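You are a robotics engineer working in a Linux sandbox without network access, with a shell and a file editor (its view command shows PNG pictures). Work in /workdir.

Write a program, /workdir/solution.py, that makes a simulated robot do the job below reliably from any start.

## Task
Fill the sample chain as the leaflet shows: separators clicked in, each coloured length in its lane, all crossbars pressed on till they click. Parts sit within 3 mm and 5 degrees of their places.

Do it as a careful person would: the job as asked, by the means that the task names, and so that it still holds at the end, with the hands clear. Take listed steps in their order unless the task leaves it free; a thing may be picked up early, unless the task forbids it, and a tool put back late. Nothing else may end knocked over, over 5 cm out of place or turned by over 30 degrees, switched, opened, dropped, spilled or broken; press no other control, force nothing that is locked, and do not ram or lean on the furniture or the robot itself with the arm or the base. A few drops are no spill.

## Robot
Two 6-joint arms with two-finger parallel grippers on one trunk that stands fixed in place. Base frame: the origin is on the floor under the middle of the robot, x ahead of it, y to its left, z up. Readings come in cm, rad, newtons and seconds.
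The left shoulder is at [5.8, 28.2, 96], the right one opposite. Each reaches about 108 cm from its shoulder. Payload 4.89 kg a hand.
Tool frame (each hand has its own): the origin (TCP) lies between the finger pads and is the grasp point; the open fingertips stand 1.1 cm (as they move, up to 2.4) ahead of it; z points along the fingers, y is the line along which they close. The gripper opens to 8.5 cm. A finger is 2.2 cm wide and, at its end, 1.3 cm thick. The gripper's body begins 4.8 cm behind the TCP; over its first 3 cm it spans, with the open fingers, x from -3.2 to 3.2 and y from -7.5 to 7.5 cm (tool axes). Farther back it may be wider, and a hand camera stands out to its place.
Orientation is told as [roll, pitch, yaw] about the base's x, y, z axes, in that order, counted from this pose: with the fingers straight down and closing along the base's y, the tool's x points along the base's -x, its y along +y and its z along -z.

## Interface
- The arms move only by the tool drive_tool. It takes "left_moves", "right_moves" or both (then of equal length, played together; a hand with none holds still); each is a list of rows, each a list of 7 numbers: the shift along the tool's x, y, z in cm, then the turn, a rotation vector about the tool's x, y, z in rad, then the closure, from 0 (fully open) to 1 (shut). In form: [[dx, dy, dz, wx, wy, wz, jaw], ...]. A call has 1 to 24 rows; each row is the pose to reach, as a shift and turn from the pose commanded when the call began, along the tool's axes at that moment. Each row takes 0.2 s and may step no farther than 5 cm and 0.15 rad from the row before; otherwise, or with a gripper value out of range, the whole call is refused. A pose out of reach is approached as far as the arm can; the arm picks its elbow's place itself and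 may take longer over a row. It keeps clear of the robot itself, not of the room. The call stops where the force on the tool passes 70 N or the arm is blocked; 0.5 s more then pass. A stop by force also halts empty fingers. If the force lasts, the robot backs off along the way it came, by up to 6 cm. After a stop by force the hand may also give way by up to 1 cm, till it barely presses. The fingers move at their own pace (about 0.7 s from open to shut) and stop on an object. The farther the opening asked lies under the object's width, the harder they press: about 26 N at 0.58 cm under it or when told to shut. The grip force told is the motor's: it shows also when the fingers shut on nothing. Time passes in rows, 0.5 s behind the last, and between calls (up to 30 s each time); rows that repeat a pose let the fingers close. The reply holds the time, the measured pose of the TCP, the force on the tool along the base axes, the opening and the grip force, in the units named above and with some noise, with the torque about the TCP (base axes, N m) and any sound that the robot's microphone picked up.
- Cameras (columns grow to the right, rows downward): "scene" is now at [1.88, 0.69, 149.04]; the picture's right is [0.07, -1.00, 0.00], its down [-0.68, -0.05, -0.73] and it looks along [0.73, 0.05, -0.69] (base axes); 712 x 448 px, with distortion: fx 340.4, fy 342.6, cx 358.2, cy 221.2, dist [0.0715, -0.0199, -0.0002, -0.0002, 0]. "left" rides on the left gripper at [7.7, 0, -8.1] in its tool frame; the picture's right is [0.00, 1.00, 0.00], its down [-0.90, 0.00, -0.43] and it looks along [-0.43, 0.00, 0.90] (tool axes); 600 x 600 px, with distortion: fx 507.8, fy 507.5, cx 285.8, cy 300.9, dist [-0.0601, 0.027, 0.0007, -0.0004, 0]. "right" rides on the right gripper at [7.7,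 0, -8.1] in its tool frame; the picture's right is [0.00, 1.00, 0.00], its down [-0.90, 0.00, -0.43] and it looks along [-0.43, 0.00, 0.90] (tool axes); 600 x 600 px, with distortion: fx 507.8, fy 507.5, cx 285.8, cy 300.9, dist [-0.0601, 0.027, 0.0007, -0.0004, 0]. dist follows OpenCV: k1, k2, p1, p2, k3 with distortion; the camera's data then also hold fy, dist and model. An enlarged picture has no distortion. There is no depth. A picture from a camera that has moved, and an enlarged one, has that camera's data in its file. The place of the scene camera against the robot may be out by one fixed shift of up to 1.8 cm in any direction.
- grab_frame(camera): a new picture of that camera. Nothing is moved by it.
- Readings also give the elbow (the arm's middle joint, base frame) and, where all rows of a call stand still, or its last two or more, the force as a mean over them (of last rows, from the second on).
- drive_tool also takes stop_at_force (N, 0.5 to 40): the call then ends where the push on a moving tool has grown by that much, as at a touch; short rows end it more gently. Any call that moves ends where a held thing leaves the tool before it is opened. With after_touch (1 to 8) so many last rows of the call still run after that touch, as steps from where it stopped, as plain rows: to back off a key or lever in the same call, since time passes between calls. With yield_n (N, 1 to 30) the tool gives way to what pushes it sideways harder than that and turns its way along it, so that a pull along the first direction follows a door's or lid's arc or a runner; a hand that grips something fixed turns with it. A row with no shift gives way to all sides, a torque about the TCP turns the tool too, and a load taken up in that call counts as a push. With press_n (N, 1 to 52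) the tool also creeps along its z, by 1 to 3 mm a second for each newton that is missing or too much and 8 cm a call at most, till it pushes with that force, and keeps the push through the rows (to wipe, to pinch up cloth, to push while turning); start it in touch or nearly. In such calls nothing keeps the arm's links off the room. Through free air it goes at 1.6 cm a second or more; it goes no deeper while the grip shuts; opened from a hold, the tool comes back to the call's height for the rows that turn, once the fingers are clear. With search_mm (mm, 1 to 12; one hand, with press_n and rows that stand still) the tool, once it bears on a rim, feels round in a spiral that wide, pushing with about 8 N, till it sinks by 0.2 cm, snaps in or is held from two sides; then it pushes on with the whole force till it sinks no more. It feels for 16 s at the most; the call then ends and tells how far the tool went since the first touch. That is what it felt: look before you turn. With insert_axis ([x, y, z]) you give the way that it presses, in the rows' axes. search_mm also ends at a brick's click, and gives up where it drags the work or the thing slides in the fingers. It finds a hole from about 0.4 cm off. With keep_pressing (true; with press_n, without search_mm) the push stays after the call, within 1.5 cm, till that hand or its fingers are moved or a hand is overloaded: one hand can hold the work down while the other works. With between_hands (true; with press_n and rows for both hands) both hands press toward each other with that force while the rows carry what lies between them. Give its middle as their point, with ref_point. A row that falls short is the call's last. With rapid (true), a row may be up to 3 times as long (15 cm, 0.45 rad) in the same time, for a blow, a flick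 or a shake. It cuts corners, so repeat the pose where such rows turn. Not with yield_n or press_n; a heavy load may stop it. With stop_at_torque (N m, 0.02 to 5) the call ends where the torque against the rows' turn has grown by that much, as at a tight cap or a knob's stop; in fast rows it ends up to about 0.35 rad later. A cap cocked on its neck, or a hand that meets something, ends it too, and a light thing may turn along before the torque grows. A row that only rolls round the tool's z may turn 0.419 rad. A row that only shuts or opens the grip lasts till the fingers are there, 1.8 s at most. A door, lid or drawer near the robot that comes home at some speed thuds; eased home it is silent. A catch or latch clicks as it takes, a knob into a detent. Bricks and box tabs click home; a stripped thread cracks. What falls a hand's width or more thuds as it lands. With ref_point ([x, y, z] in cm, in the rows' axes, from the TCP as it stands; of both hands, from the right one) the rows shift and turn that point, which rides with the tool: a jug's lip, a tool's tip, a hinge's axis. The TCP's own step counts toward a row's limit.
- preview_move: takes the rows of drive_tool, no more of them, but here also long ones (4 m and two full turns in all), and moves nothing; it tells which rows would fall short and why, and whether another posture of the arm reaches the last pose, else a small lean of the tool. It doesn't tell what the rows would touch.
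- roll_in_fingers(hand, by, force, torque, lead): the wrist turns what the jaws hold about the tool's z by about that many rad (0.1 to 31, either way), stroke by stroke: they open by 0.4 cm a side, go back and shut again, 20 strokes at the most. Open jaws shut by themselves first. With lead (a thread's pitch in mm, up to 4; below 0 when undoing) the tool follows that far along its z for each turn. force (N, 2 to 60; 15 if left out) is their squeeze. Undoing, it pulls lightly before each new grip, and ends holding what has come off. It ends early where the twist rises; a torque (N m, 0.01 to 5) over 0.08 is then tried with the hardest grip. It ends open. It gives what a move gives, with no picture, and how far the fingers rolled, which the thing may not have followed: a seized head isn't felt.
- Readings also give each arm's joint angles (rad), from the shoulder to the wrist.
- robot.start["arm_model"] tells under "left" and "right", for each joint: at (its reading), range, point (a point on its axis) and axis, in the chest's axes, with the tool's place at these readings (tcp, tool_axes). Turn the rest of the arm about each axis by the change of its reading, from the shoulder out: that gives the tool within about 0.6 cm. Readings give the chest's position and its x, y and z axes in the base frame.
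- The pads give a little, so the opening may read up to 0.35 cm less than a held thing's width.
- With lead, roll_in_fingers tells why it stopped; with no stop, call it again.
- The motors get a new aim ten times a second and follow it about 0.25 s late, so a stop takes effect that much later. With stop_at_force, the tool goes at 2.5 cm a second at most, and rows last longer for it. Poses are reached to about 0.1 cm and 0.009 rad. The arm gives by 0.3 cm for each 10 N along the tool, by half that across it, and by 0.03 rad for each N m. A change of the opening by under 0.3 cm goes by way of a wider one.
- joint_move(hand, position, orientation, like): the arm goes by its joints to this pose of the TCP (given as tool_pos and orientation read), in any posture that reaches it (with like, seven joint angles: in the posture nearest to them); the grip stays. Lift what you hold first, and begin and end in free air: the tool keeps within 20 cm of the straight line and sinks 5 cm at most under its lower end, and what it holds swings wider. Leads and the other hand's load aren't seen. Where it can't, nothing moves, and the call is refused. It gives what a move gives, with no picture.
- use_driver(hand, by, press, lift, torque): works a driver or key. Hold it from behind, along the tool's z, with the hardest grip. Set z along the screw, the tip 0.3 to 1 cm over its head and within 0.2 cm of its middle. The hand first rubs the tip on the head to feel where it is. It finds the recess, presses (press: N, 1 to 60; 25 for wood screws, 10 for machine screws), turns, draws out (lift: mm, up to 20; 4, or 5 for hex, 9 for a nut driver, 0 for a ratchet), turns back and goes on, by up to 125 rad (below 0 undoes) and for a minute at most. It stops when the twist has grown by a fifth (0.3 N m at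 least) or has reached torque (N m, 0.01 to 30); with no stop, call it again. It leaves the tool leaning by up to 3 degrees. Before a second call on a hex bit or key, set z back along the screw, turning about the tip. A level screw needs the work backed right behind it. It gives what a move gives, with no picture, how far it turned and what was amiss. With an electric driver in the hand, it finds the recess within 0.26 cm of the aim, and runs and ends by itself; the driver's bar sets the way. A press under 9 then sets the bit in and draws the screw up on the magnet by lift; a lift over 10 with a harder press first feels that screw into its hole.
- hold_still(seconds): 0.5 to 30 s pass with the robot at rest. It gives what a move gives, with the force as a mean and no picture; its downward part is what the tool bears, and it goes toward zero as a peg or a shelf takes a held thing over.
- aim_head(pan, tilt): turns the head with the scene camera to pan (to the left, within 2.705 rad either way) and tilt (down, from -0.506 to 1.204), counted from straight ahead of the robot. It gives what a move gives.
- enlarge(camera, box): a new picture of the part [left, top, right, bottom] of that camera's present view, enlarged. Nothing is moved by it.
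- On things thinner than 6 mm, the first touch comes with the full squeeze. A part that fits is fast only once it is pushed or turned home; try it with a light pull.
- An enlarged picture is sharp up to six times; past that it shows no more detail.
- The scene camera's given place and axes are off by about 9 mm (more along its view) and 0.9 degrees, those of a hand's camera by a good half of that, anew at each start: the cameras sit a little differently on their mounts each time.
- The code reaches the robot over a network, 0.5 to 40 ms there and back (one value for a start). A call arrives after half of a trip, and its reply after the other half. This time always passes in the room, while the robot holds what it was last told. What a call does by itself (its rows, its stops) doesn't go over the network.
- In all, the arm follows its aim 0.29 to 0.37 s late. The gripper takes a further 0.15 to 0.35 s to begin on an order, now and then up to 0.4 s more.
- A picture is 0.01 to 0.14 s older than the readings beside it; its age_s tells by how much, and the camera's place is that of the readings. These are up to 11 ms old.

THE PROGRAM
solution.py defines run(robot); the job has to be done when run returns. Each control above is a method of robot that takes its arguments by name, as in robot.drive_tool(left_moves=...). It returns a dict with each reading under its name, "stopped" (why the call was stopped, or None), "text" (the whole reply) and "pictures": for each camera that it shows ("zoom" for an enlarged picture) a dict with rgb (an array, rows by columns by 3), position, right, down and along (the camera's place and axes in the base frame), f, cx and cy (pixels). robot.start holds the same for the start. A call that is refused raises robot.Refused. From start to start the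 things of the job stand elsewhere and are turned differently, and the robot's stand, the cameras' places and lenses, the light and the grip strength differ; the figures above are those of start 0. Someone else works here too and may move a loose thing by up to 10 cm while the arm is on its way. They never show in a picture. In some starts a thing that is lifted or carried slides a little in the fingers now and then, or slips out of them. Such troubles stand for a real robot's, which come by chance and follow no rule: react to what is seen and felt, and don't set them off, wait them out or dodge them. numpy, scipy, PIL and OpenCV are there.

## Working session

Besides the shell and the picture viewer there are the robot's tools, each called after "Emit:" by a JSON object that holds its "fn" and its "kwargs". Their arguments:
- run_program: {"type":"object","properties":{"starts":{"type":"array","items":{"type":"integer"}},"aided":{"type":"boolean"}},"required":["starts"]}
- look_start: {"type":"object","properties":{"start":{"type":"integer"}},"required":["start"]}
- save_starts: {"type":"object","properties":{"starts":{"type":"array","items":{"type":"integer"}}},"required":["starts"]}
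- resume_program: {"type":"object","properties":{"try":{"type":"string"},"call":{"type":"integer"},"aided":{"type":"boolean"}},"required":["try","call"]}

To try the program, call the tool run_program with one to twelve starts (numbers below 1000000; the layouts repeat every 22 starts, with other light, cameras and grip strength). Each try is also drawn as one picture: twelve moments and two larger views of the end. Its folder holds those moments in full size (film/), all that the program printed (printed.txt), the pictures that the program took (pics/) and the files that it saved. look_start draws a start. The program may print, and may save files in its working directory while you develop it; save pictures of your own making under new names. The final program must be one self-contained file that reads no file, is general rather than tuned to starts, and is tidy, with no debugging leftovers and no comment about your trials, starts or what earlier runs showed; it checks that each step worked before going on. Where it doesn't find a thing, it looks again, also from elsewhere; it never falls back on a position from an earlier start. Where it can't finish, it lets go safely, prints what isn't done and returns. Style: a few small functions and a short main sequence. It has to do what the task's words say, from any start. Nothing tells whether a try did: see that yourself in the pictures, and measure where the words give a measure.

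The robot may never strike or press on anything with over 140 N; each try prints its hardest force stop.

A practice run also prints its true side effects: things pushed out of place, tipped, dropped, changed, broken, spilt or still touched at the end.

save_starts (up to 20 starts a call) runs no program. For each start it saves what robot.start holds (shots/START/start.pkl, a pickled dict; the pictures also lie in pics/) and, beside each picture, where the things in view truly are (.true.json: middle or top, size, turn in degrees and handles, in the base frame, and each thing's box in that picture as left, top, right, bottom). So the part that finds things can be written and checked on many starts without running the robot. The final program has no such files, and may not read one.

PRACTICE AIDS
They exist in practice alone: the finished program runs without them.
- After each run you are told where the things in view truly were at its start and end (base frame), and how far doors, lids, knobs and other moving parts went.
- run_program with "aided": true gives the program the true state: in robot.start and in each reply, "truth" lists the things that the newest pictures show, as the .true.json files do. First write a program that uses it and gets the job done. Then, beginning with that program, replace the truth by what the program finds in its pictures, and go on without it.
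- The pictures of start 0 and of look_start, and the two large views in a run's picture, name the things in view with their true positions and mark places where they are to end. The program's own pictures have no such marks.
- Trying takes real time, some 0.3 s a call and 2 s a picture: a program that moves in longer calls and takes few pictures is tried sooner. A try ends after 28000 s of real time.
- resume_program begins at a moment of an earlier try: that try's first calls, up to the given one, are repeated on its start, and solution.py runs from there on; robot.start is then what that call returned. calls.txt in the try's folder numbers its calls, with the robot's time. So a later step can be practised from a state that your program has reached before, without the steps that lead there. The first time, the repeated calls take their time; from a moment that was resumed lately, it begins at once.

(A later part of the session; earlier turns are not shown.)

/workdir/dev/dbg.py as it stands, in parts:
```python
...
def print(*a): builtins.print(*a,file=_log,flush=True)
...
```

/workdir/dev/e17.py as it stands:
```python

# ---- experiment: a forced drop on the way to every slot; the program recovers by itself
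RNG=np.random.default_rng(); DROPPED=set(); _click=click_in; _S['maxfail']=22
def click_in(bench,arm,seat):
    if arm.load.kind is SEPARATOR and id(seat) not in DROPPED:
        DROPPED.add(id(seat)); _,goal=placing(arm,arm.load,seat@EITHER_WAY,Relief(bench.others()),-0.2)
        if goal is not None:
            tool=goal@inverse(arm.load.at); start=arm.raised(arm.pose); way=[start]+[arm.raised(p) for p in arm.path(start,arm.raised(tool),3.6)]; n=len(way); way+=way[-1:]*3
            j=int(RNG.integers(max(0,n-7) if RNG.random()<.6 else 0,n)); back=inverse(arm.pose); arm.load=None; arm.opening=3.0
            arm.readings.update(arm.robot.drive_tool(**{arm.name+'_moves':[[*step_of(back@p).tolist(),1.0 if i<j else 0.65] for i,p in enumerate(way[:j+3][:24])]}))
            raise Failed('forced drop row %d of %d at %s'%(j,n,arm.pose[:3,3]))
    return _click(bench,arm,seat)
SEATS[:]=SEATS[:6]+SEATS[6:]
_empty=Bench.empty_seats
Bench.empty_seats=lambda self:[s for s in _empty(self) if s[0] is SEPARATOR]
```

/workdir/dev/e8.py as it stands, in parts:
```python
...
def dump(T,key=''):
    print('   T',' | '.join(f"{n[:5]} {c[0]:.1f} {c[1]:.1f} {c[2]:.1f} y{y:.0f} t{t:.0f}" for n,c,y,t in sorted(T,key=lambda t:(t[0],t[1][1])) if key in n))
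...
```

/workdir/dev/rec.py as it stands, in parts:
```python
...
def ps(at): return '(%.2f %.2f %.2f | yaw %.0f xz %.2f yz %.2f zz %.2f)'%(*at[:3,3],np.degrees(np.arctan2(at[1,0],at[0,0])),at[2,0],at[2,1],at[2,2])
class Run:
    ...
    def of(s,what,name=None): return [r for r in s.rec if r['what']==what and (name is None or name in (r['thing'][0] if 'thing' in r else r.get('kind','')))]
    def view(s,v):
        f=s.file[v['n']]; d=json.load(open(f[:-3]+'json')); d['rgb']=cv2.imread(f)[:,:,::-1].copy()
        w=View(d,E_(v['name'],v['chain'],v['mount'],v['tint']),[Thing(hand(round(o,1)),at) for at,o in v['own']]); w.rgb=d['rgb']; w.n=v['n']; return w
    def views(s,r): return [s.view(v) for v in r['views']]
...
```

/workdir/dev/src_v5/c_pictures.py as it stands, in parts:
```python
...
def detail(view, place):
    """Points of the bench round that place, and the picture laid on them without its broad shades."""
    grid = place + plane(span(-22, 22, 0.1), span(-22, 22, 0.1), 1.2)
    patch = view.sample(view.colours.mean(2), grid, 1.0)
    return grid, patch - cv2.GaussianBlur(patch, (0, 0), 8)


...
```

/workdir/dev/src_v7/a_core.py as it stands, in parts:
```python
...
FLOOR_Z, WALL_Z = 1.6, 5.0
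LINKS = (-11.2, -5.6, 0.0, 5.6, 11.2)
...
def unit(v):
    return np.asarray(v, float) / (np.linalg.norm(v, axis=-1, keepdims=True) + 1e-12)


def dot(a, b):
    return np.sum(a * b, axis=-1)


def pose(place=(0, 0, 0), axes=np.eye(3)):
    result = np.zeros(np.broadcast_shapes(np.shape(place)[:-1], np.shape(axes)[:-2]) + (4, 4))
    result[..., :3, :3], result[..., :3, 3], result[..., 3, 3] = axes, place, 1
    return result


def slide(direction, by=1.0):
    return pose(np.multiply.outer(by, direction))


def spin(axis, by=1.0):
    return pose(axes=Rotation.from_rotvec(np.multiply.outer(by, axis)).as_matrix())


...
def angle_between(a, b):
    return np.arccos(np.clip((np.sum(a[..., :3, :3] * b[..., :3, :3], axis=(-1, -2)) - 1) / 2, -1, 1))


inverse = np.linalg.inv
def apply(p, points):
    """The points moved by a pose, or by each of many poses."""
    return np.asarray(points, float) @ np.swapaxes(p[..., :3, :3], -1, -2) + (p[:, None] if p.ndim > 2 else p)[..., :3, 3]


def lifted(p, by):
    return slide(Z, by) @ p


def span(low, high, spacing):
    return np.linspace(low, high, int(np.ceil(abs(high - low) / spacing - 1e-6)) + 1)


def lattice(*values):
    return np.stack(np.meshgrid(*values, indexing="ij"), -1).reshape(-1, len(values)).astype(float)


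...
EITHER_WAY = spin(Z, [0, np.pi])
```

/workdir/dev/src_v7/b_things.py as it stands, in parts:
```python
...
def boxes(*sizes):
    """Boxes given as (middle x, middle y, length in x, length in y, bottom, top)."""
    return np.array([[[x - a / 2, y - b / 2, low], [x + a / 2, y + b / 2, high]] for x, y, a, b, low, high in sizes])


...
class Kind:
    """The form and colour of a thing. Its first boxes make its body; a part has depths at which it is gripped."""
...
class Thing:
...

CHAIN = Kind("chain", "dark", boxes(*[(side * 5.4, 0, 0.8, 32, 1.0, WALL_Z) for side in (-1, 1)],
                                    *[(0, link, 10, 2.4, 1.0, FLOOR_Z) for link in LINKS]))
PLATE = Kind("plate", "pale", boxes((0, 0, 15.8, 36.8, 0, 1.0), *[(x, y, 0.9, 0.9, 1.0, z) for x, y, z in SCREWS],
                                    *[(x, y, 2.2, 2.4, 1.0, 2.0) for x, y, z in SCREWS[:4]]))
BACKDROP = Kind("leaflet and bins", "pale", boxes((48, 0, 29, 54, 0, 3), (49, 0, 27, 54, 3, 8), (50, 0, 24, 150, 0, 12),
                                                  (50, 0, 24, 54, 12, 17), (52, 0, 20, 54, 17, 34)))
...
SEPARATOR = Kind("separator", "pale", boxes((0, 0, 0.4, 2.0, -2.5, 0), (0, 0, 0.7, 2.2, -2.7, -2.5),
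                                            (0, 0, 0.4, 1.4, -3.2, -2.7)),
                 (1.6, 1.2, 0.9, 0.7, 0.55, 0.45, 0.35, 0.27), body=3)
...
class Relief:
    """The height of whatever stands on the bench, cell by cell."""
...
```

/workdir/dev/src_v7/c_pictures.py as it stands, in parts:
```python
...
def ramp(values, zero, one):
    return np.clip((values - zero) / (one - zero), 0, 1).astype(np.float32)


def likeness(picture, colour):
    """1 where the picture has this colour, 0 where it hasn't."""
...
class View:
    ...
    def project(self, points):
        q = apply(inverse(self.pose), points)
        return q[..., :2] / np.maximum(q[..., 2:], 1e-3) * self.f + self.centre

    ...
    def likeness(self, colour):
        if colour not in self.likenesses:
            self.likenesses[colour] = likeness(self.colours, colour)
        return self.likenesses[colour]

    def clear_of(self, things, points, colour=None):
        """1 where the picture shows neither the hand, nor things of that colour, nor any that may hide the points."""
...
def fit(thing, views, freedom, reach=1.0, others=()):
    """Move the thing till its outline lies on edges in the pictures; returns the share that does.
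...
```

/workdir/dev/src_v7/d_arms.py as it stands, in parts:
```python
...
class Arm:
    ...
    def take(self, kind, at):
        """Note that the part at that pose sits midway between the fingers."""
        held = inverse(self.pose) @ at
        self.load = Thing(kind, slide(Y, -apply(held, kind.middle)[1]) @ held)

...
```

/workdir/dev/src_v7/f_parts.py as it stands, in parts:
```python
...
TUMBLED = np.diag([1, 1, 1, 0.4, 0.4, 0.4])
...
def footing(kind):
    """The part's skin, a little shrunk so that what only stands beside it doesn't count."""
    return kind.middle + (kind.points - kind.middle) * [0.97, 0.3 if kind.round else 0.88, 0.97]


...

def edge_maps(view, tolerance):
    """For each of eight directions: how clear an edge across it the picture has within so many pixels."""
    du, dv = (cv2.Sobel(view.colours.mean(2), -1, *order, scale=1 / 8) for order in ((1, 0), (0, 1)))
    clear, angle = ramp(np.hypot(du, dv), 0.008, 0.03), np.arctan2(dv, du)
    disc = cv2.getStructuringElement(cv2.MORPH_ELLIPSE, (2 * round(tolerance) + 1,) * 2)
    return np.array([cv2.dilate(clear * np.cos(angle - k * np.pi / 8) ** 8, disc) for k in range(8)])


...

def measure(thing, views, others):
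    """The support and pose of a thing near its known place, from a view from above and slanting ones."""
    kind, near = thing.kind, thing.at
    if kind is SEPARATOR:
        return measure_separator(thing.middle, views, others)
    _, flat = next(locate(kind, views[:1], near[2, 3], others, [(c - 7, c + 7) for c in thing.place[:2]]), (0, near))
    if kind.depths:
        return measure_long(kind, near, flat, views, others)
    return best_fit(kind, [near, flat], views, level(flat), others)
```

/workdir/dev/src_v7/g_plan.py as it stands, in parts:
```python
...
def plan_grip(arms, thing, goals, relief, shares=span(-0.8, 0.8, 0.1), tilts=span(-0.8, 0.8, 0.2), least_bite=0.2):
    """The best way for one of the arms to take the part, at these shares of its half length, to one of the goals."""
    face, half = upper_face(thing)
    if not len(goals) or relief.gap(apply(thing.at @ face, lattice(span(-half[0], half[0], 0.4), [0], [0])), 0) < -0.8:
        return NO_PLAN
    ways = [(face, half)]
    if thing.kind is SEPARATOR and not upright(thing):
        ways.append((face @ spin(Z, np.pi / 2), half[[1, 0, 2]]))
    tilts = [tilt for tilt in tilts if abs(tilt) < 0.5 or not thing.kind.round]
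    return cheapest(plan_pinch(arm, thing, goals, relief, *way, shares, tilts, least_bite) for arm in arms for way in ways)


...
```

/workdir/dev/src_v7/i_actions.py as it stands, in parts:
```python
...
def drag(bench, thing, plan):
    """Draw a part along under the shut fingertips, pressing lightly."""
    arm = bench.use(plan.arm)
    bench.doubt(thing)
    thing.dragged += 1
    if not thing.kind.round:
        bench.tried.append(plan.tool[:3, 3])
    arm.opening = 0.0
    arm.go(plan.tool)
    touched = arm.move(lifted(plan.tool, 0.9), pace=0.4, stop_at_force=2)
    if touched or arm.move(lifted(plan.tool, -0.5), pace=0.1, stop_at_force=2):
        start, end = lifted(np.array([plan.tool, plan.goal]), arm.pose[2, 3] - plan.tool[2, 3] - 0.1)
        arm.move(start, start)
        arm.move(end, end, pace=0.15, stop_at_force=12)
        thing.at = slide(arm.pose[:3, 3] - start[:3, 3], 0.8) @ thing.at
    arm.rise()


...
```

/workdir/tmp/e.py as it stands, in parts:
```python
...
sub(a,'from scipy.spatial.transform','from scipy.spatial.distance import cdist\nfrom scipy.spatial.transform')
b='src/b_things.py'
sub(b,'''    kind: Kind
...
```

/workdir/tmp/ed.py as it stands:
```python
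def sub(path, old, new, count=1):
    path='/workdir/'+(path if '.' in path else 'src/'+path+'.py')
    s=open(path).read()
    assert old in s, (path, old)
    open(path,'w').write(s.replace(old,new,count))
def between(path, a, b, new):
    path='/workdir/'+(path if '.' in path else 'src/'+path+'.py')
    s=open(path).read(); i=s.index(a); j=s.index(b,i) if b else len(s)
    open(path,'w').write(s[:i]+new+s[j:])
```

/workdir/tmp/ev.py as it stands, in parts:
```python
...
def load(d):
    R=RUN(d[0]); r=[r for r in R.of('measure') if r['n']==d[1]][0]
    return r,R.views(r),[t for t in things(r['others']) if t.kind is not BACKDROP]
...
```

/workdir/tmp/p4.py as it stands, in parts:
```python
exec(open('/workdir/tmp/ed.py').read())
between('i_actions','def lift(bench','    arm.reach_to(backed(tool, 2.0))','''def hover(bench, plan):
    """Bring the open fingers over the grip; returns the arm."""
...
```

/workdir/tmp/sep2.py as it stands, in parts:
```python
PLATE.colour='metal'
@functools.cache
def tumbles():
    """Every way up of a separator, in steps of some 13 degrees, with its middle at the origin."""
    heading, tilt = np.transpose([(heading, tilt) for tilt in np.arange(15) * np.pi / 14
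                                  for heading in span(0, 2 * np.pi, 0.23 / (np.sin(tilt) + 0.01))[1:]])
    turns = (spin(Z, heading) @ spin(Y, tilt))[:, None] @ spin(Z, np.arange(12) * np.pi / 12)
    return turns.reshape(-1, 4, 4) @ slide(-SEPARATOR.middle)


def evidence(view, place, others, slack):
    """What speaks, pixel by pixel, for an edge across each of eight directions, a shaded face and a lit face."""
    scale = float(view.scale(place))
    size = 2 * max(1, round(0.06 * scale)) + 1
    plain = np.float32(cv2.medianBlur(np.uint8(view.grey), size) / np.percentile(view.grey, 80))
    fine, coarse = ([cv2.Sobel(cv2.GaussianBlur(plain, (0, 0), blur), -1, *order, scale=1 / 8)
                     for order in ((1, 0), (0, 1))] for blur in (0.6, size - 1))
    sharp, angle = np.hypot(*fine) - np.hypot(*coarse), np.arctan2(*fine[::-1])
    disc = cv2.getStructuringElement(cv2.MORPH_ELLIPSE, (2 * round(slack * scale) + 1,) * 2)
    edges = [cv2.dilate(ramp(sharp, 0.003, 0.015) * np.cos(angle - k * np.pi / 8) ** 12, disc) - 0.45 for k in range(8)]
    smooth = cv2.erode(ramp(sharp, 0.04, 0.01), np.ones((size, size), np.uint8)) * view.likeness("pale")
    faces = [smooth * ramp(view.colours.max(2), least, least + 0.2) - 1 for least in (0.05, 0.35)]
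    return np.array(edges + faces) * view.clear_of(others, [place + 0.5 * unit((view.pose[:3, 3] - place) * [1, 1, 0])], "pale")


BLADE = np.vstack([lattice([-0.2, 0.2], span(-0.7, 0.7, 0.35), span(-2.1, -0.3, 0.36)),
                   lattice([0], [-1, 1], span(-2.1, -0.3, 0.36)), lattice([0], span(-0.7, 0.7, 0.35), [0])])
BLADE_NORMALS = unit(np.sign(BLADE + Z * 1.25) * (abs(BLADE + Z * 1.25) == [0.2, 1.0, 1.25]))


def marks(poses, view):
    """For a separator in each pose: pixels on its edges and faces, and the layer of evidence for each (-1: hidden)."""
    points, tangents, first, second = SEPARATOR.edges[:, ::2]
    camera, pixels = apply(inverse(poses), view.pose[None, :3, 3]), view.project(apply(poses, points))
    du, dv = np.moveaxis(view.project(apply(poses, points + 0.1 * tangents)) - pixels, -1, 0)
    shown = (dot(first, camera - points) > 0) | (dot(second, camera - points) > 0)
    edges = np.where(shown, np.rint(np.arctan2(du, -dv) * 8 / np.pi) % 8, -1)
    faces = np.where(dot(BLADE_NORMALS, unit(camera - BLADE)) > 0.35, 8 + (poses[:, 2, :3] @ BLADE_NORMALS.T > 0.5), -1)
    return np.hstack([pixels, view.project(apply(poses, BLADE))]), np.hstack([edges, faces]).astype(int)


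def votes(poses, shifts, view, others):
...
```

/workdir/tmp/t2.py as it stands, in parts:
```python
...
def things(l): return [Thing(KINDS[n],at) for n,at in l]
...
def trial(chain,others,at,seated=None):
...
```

```bash
cd /workdir; cat > tmp/p5.py <<'EOF'
exec(open('/workdir/tmp/ed.py').read())
between('f_parts','def edge_maps(','def measure(','''@functools.cache
def tumbles():
    """Every way up of a separator, in steps of some 13 degrees, with its middle at the origin."""
    heading, tilt = np.transpose([(heading, tilt) for tilt in np.arange(15) * np.pi / 14
                                  for heading in span(0, 2 * np.pi, 0.23 / (np.sin(tilt) + 0.01))[1:]])
    turns = (spin(Z, heading) @ spin(Y, tilt))[:, None] @ spin(Z, np.arange(12) * np.pi / 12)
    return turns.reshape(-1, 4, 4) @ slide(-SEPARATOR.middle)


def evidence(view, place, slack):
    """What speaks, pixel by pixel, for an edge across each of eight directions, a shaded face and a lit face."""
    scale = float(view.scale(place))
    size = 2 * max(1, round(0.06 * scale)) + 1
    plain = np.float32(cv2.medianBlur(np.uint8(view.grey), size) / np.percentile(view.grey, 80))
    fine, coarse = ([cv2.Sobel(cv2.GaussianBlur(plain, (0, 0), blur), -1, *order, scale=1 / 8)
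                     for order in ((1, 0), (0, 1))] for blur in (0.6, size - 1))
    sharp, angle = np.hypot(*fine) - np.hypot(*coarse), np.arctan2(*fine[::-1])
    disc = cv2.getStructuringElement(cv2.MORPH_ELLIPSE, (2 * round(slack * scale) + 1,) * 2)
    edges = [cv2.dilate(ramp(sharp, 0.003, 0.015) * np.cos(angle - k * np.pi / 8) ** 12, disc) - 0.45 for k in range(8)]
    smooth = cv2.erode(ramp(sharp, 0.04, 0.01), np.ones((size, size), np.uint8)) * view.likeness("pale")
    return np.array(edges + [smooth * ramp(view.colours.max(2), least, least + 0.2) - 1 for least in (0.05, 0.35)])


def unhidden(view, place, others):
    return view.clear_of(others, [place + 0.5 * unit((view.pose[:3, 3] - place) * [1, 1, 0])], SEPARATOR.colour)


def marks(poses, view):
    """Yield for a separator in each pose the pixels on its edges and faces, and each one's layer of evidence."""
    across, heights = span(-0.7, 0.7, 0.35), span(-2.1, -0.3, 0.36)
    blade = np.vstack([lattice([-0.2, 0.2], across, heights), lattice([0], [-1, 1], heights), lattice([0], across, [0])])
    normals = np.sign(blade + Z) * (abs(blade) == [0.2, 1.0, 0.0])
    points, tangents, first, second = SEPARATOR.edges[:, ::2]
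    for batch in np.array_split(poses, len(poses) // 300 + 1):
        camera, pixels = apply(inverse(batch), view.pose[None, :3, 3]), view.project(apply(batch, np.vstack([points, blade])))
        du, dv = np.moveaxis(view.project(apply(batch, points + 0.1 * tangents)) - pixels[:, :len(points)], -1, 0)
        layers = np.hstack([np.rint(np.arctan2(du, -dv) * 8 / np.pi) % 8, 8 + (batch[:, 2, :3] @ normals.T > 0.5)])
        shown = np.hstack([np.maximum(dot(first, camera - points), dot(second, camera - points)) > 0,
                           dot(normals, unit(camera - blade)) > 0.35])
        yield from ((uv[keep], layer[keep].astype(int)) for uv, layer, keep in zip(pixels, layers, shown))


def votes(poses, shifts, view, others):
    """Yield for each pose how well the picture roughly agrees with a separator in it, after each of the shifts."""
    place, reach, rim = apply(poses[0], SEPARATOR.middle), 36, 20
    origin, zoom = view.project(place), 7 / float(view.scale(place))
    warp = np.c_[zoom * np.eye(2), reach + rim - zoom * origin]
    layers = [cv2.warpAffine(cv2.GaussianBlur(layer, (0, 0), 0.4 / zoom), warp, (2 * (reach + rim) + 1,) * 2)
              for layer in evidence(view, place, 0.14) * unhidden(view, place, others)]
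    windows = np.lib.stride_tricks.sliding_window_view(np.int8(np.multiply(layers, 60)), (2 * reach + 1,) * 2, (1, 2))
    offsets = np.int32(np.clip(np.rint(zoom * (view.project(place + shifts) - origin)), -reach, reach) + reach)
    offsets = offsets @ [1, 2 * reach + 1]
    for pixels, layer in marks(poses, view):
        u, v = np.int32(np.rint(zoom * (pixels - origin)) + rim).T
        yield windows[layer, v, u].sum(0, dtype=np.int16).take(offsets)


def agreement(separators, view, others):
    """Yield for each separator how well the picture agrees with it in detail."""
    layers = evidence(view, separators[0].middle, 0.05)
    for thing, (pixels, layer) in zip(separators, marks(np.array([thing.at for thing in separators]), view)):
        u, v = np.clip(np.int32(np.rint(pixels)), 0, np.subtract(view.grey.shape[::-1], 1)).T
        yield layers[layer, v, u] @ unhidden(view, thing.middle, others)[v, u]


def separator_guesses(place, views, others):
    """The separators over that place of the bench that agree best with the pictures, no two alike."""
    poses = slide(place * [1, 1, 0] + 2 * Z) @ tumbles()
    shifts = lattice(span(-2.6, 2.6, 0.2), span(-2.6, 2.6, 0.2), span(-1.8, 3.0, 0.2))
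    totals = map(sum, zip(*(votes(poses, shifts, view, others) for view in views)))
    scores, best = np.transpose([(total.max(), total.argmax()) for total in totals])
    guesses = []
    for at in (slide(shifts[best]) @ poses)[np.argsort(-scores)[:200]]:
        if not any(np.linalg.norm(at[:3, 3] - guess.place) < 0.7 and angle_between(guess.at, at @ EITHER_WAY).min() < 0.4
                   for guess in guesses):
            guesses.append(Thing(SEPARATOR, at))
    return guesses[:10]


def measure_separator(place, views, others):
    """Fit a separator that lies, stands or leans any way up; it has to rest on something."""
    guesses = separator_guesses(place, views, others)
    for guess in guesses:
        fit(guess, views, TUMBLED, 0.4, others)
    poses = np.array([guess.at for guess in guesses])
    gaps = Relief(others).gap(apply(poses, footing(SEPARATOR))[:, :, None], 0)
    resting = (gaps.min(1) < 0.45) & (np.mean(gaps < -0.3, axis=1) < 0.3)
    supports = resting * np.sum([list(agreement(guesses, view, others)) for view in views], axis=0) / 54
    gap = gaps[supports.argmax()].min()
    return supports.max(), lifted(poses[supports.argmax()], -gap * (abs(gap) < 0.25))


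''')
sub('b_things','Kind("plate", "pale"','Kind("plate", "metal"')
sub('i_actions','start[:3, 3], 0.8) @ thing.at','start[:3, 3], 0.5) @ thing.at')
between('b_things','CHAIN = Kind(','PLATE =','''CHAIN = Kind("chain", "dark", boxes(*[(x, 0, 0.8, length, 1.0, top) for x in (-5.4, 5.4)
                                      for length, top in ((30, WALL_Z), (31.2, 4.75), (32, 4.2))],
                                    *[(0, link, 10, 2.4, 1.0, FLOOR_Z) for link in LINKS]))
''')
sub('g_plan','''    if not len(goals) or relief.gap(apply(thing.at @ face, lattice(span(-half[0], half[0], 0.4), [0], [0])), 0) < -0.8:
''','''    spine = apply(thing.at @ face, lattice(span(0.4 - half[0], half[0] - 0.4, 0.4), [0], [0]))
    if not len(goals) or relief.gap(spine, 0) < -0.8:
''')
EOF
python3 tmp/p5.py; cat > tmp/ev4.py <<'EOF'
exec(open('/workdir/dev/rec.py').read()); cv2.setNumThreads(1)
D=pickle.load(open('/workdir/tmp/ds.pkl','rb')); RUN=functools.lru_cache(2)(Run)
for d in D[-18:-10]+D[5::70]:
    R=RUN(d[0]); r=[r for r in R.of('measure') if r['n']==d[1]][0]; O=[t for t in things(r['others']) if t.kind is not BACKDROP]; V=R.views(r)
    t=time.time(); s,at=measure(Thing(SEPARATOR,r['thing'][1]),V,O)
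    print(*d[:5],'%.2f'%s,apply(at,SEPARATOR.middle),ps(at),'%.1fs'%(time.time()-t),flush=True)
    if d[0][:3]=='023' and d[2]=='pos': pickle.dump((d[0],d[1],V[0].eye.chain,r['others'],at),open('/workdir/tmp/fallen_%s_%d.pkl'%d[:2],'wb'))
import resource; print(resource.getrusage(0).ru_maxrss/1e3)
EOF
export OMP_NUM_THREADS=1; python3 tmp/ev4.py; cat >> tmp/t2.py <<'EOF'
if sys.argv[2]=='new':
    for name,n,chain,others,at in F:
        if name.startswith(sys.argv[1]): print(name[9:],n,trial(chain,others,at),flush=True)
EOF
python3 tmp/t2.py 023 new
```

```text
023_start57 285 pos [-3.6  5.6  2.5] 60 1.00 [-3.62  5.55  2.72] (-4.89 5.53 3.69 | yaw 178 xz -0.79 yz -0.02 zz 0.61) 7.2s
023_start57 314 pos [-3.6  5.6  2.5] 60 1.16 [-3.61  5.55  2.72] (-4.88 5.52 3.70 | yaw 178 xz -0.79 yz -0.03 zz 0.61) 8.8s
023_start61 241 pos [ 6.4 16.   2.6] 15 0.76 [ 6.41 15.94  2.55] (5.98 15.89 4.09 | yaw -174 xz -0.27 yz -0.01 zz 0.96) 7.5s
023_start61 384 pos [ 6.4 16.   2.6] 15 0.67 [ 6.42 15.97  2.55] (5.98 15.91 4.09 | yaw -174 xz -0.27 yz -0.01 zz 0.96) 6.9s
023_start57 301 neg None None 0.02 [-2.3   4.85  2.98] (-2.16 4.03 4.34 | yaw 5 xz -0.06 yz 0.52 zz 0.85) 7.9s
023_start57 338 neg None None 0.23 [ 2.96 -5.55  2.66] (2.95 -5.77 4.25 | yaw -0 xz 0.01 yz 0.14 zz 0.99) 10.3s
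023_start57 346 neg None None 0.03 [-3.89 -7.99  1.02] (-3.88 -9.58 1.19 | yaw 60 xz 0.99 yz 0.06 zz 0.11) 7.3s
023_start57 382 neg None None 0.03 [-3.89 -7.99  1.04] (-3.88 -9.58 1.20 | yaw 55 xz 0.99 yz 0.07 zz 0.10) 6.8s
018_start1 328 pos [0.22 8.46 1.3 ] 94 1.65 [0.22 8.4  1.29] (-1.25 9.00 1.19 | yaw -25 xz -1.00 yz 0.00 zz -0.06) 7.3s
019_start23 558 pos [ 5.41 27.88  0.3 ] 94 1.74 [ 5.5  27.78  0.36] (4.65 29.13 0.33 | yaw -124 xz -1.00 yz 0.04 zz -0.02) 8.4s
019_start34 189 pos [-1.28 -8.39  1.3 ] 94 1.78 [-1.33 -8.36  1.35] (-2.93 -8.36 1.32 | yaw -53 xz -1.00 yz 0.03 zz -0.02) 8.2s
020_start8 174 pos [-0.16 -8.24  1.3 ] 94 1.59 [-0.14 -8.13  1.31] (-1.74 -8.00 1.21 | yaw 13 xz -1.00 yz -0.02 zz -0.06) 7.4s
021_start6 644 pos [-2.73  8.49  1.3 ] 94 1.41 [-2.66  8.41  1.36] (-4.24 8.14 1.30 | yaw -114 xz 1.00 yz 0.06 zz -0.04) 7.0s
021_start13 614 pos [-0.93 21.89  1.6 ] 0 0.92 [-0.83 21.9   1.55] (-0.82 21.90 3.15 | yaw 179 xz 0.00 yz 0.00 zz 1.00) 7.2s
023_start61 307 neg None None 0.00 [ 1.8 -6.1  0.2] (3.40 -6.10 0.20 | yaw 90 xz 0.50 yz 0.87 zz 0.00) 8.4s
212.988
57 285 mid [-3.6  5.6  2.7] xz -0.79 yz -0.02 zz 0.61  pick(3.2 b0.54 w3.6) up pick(0.1 b1.60 w3.6) ok 1s
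57 314 mid [-3.6  5.5  2.7] xz -0.79 yz -0.03 zz 0.61  pick(3.0 b1.41 w3.6) up pick(0.1 b1.60 w3.6) ok 1s
61 241 mid [ 6.4 15.9  2.6] xz -0.27 yz -0.01 zz 0.96  drag(1.2 0.0) pick(0.4 b1.48 w3.6) ok 5s
61 384 mid [ 6.4 16.   2.6] xz -0.27 yz -0.01 zz 0.96  drag(1.2 0.0) pick(0.4 b1.48 w3.6) ok 5s
```

```bash
cd /workdir; echo "_S['maxreal']=3600" >> dev/e17.py; python3 dev/mk.py dev/e17.py
```

```text
1675 lines
```

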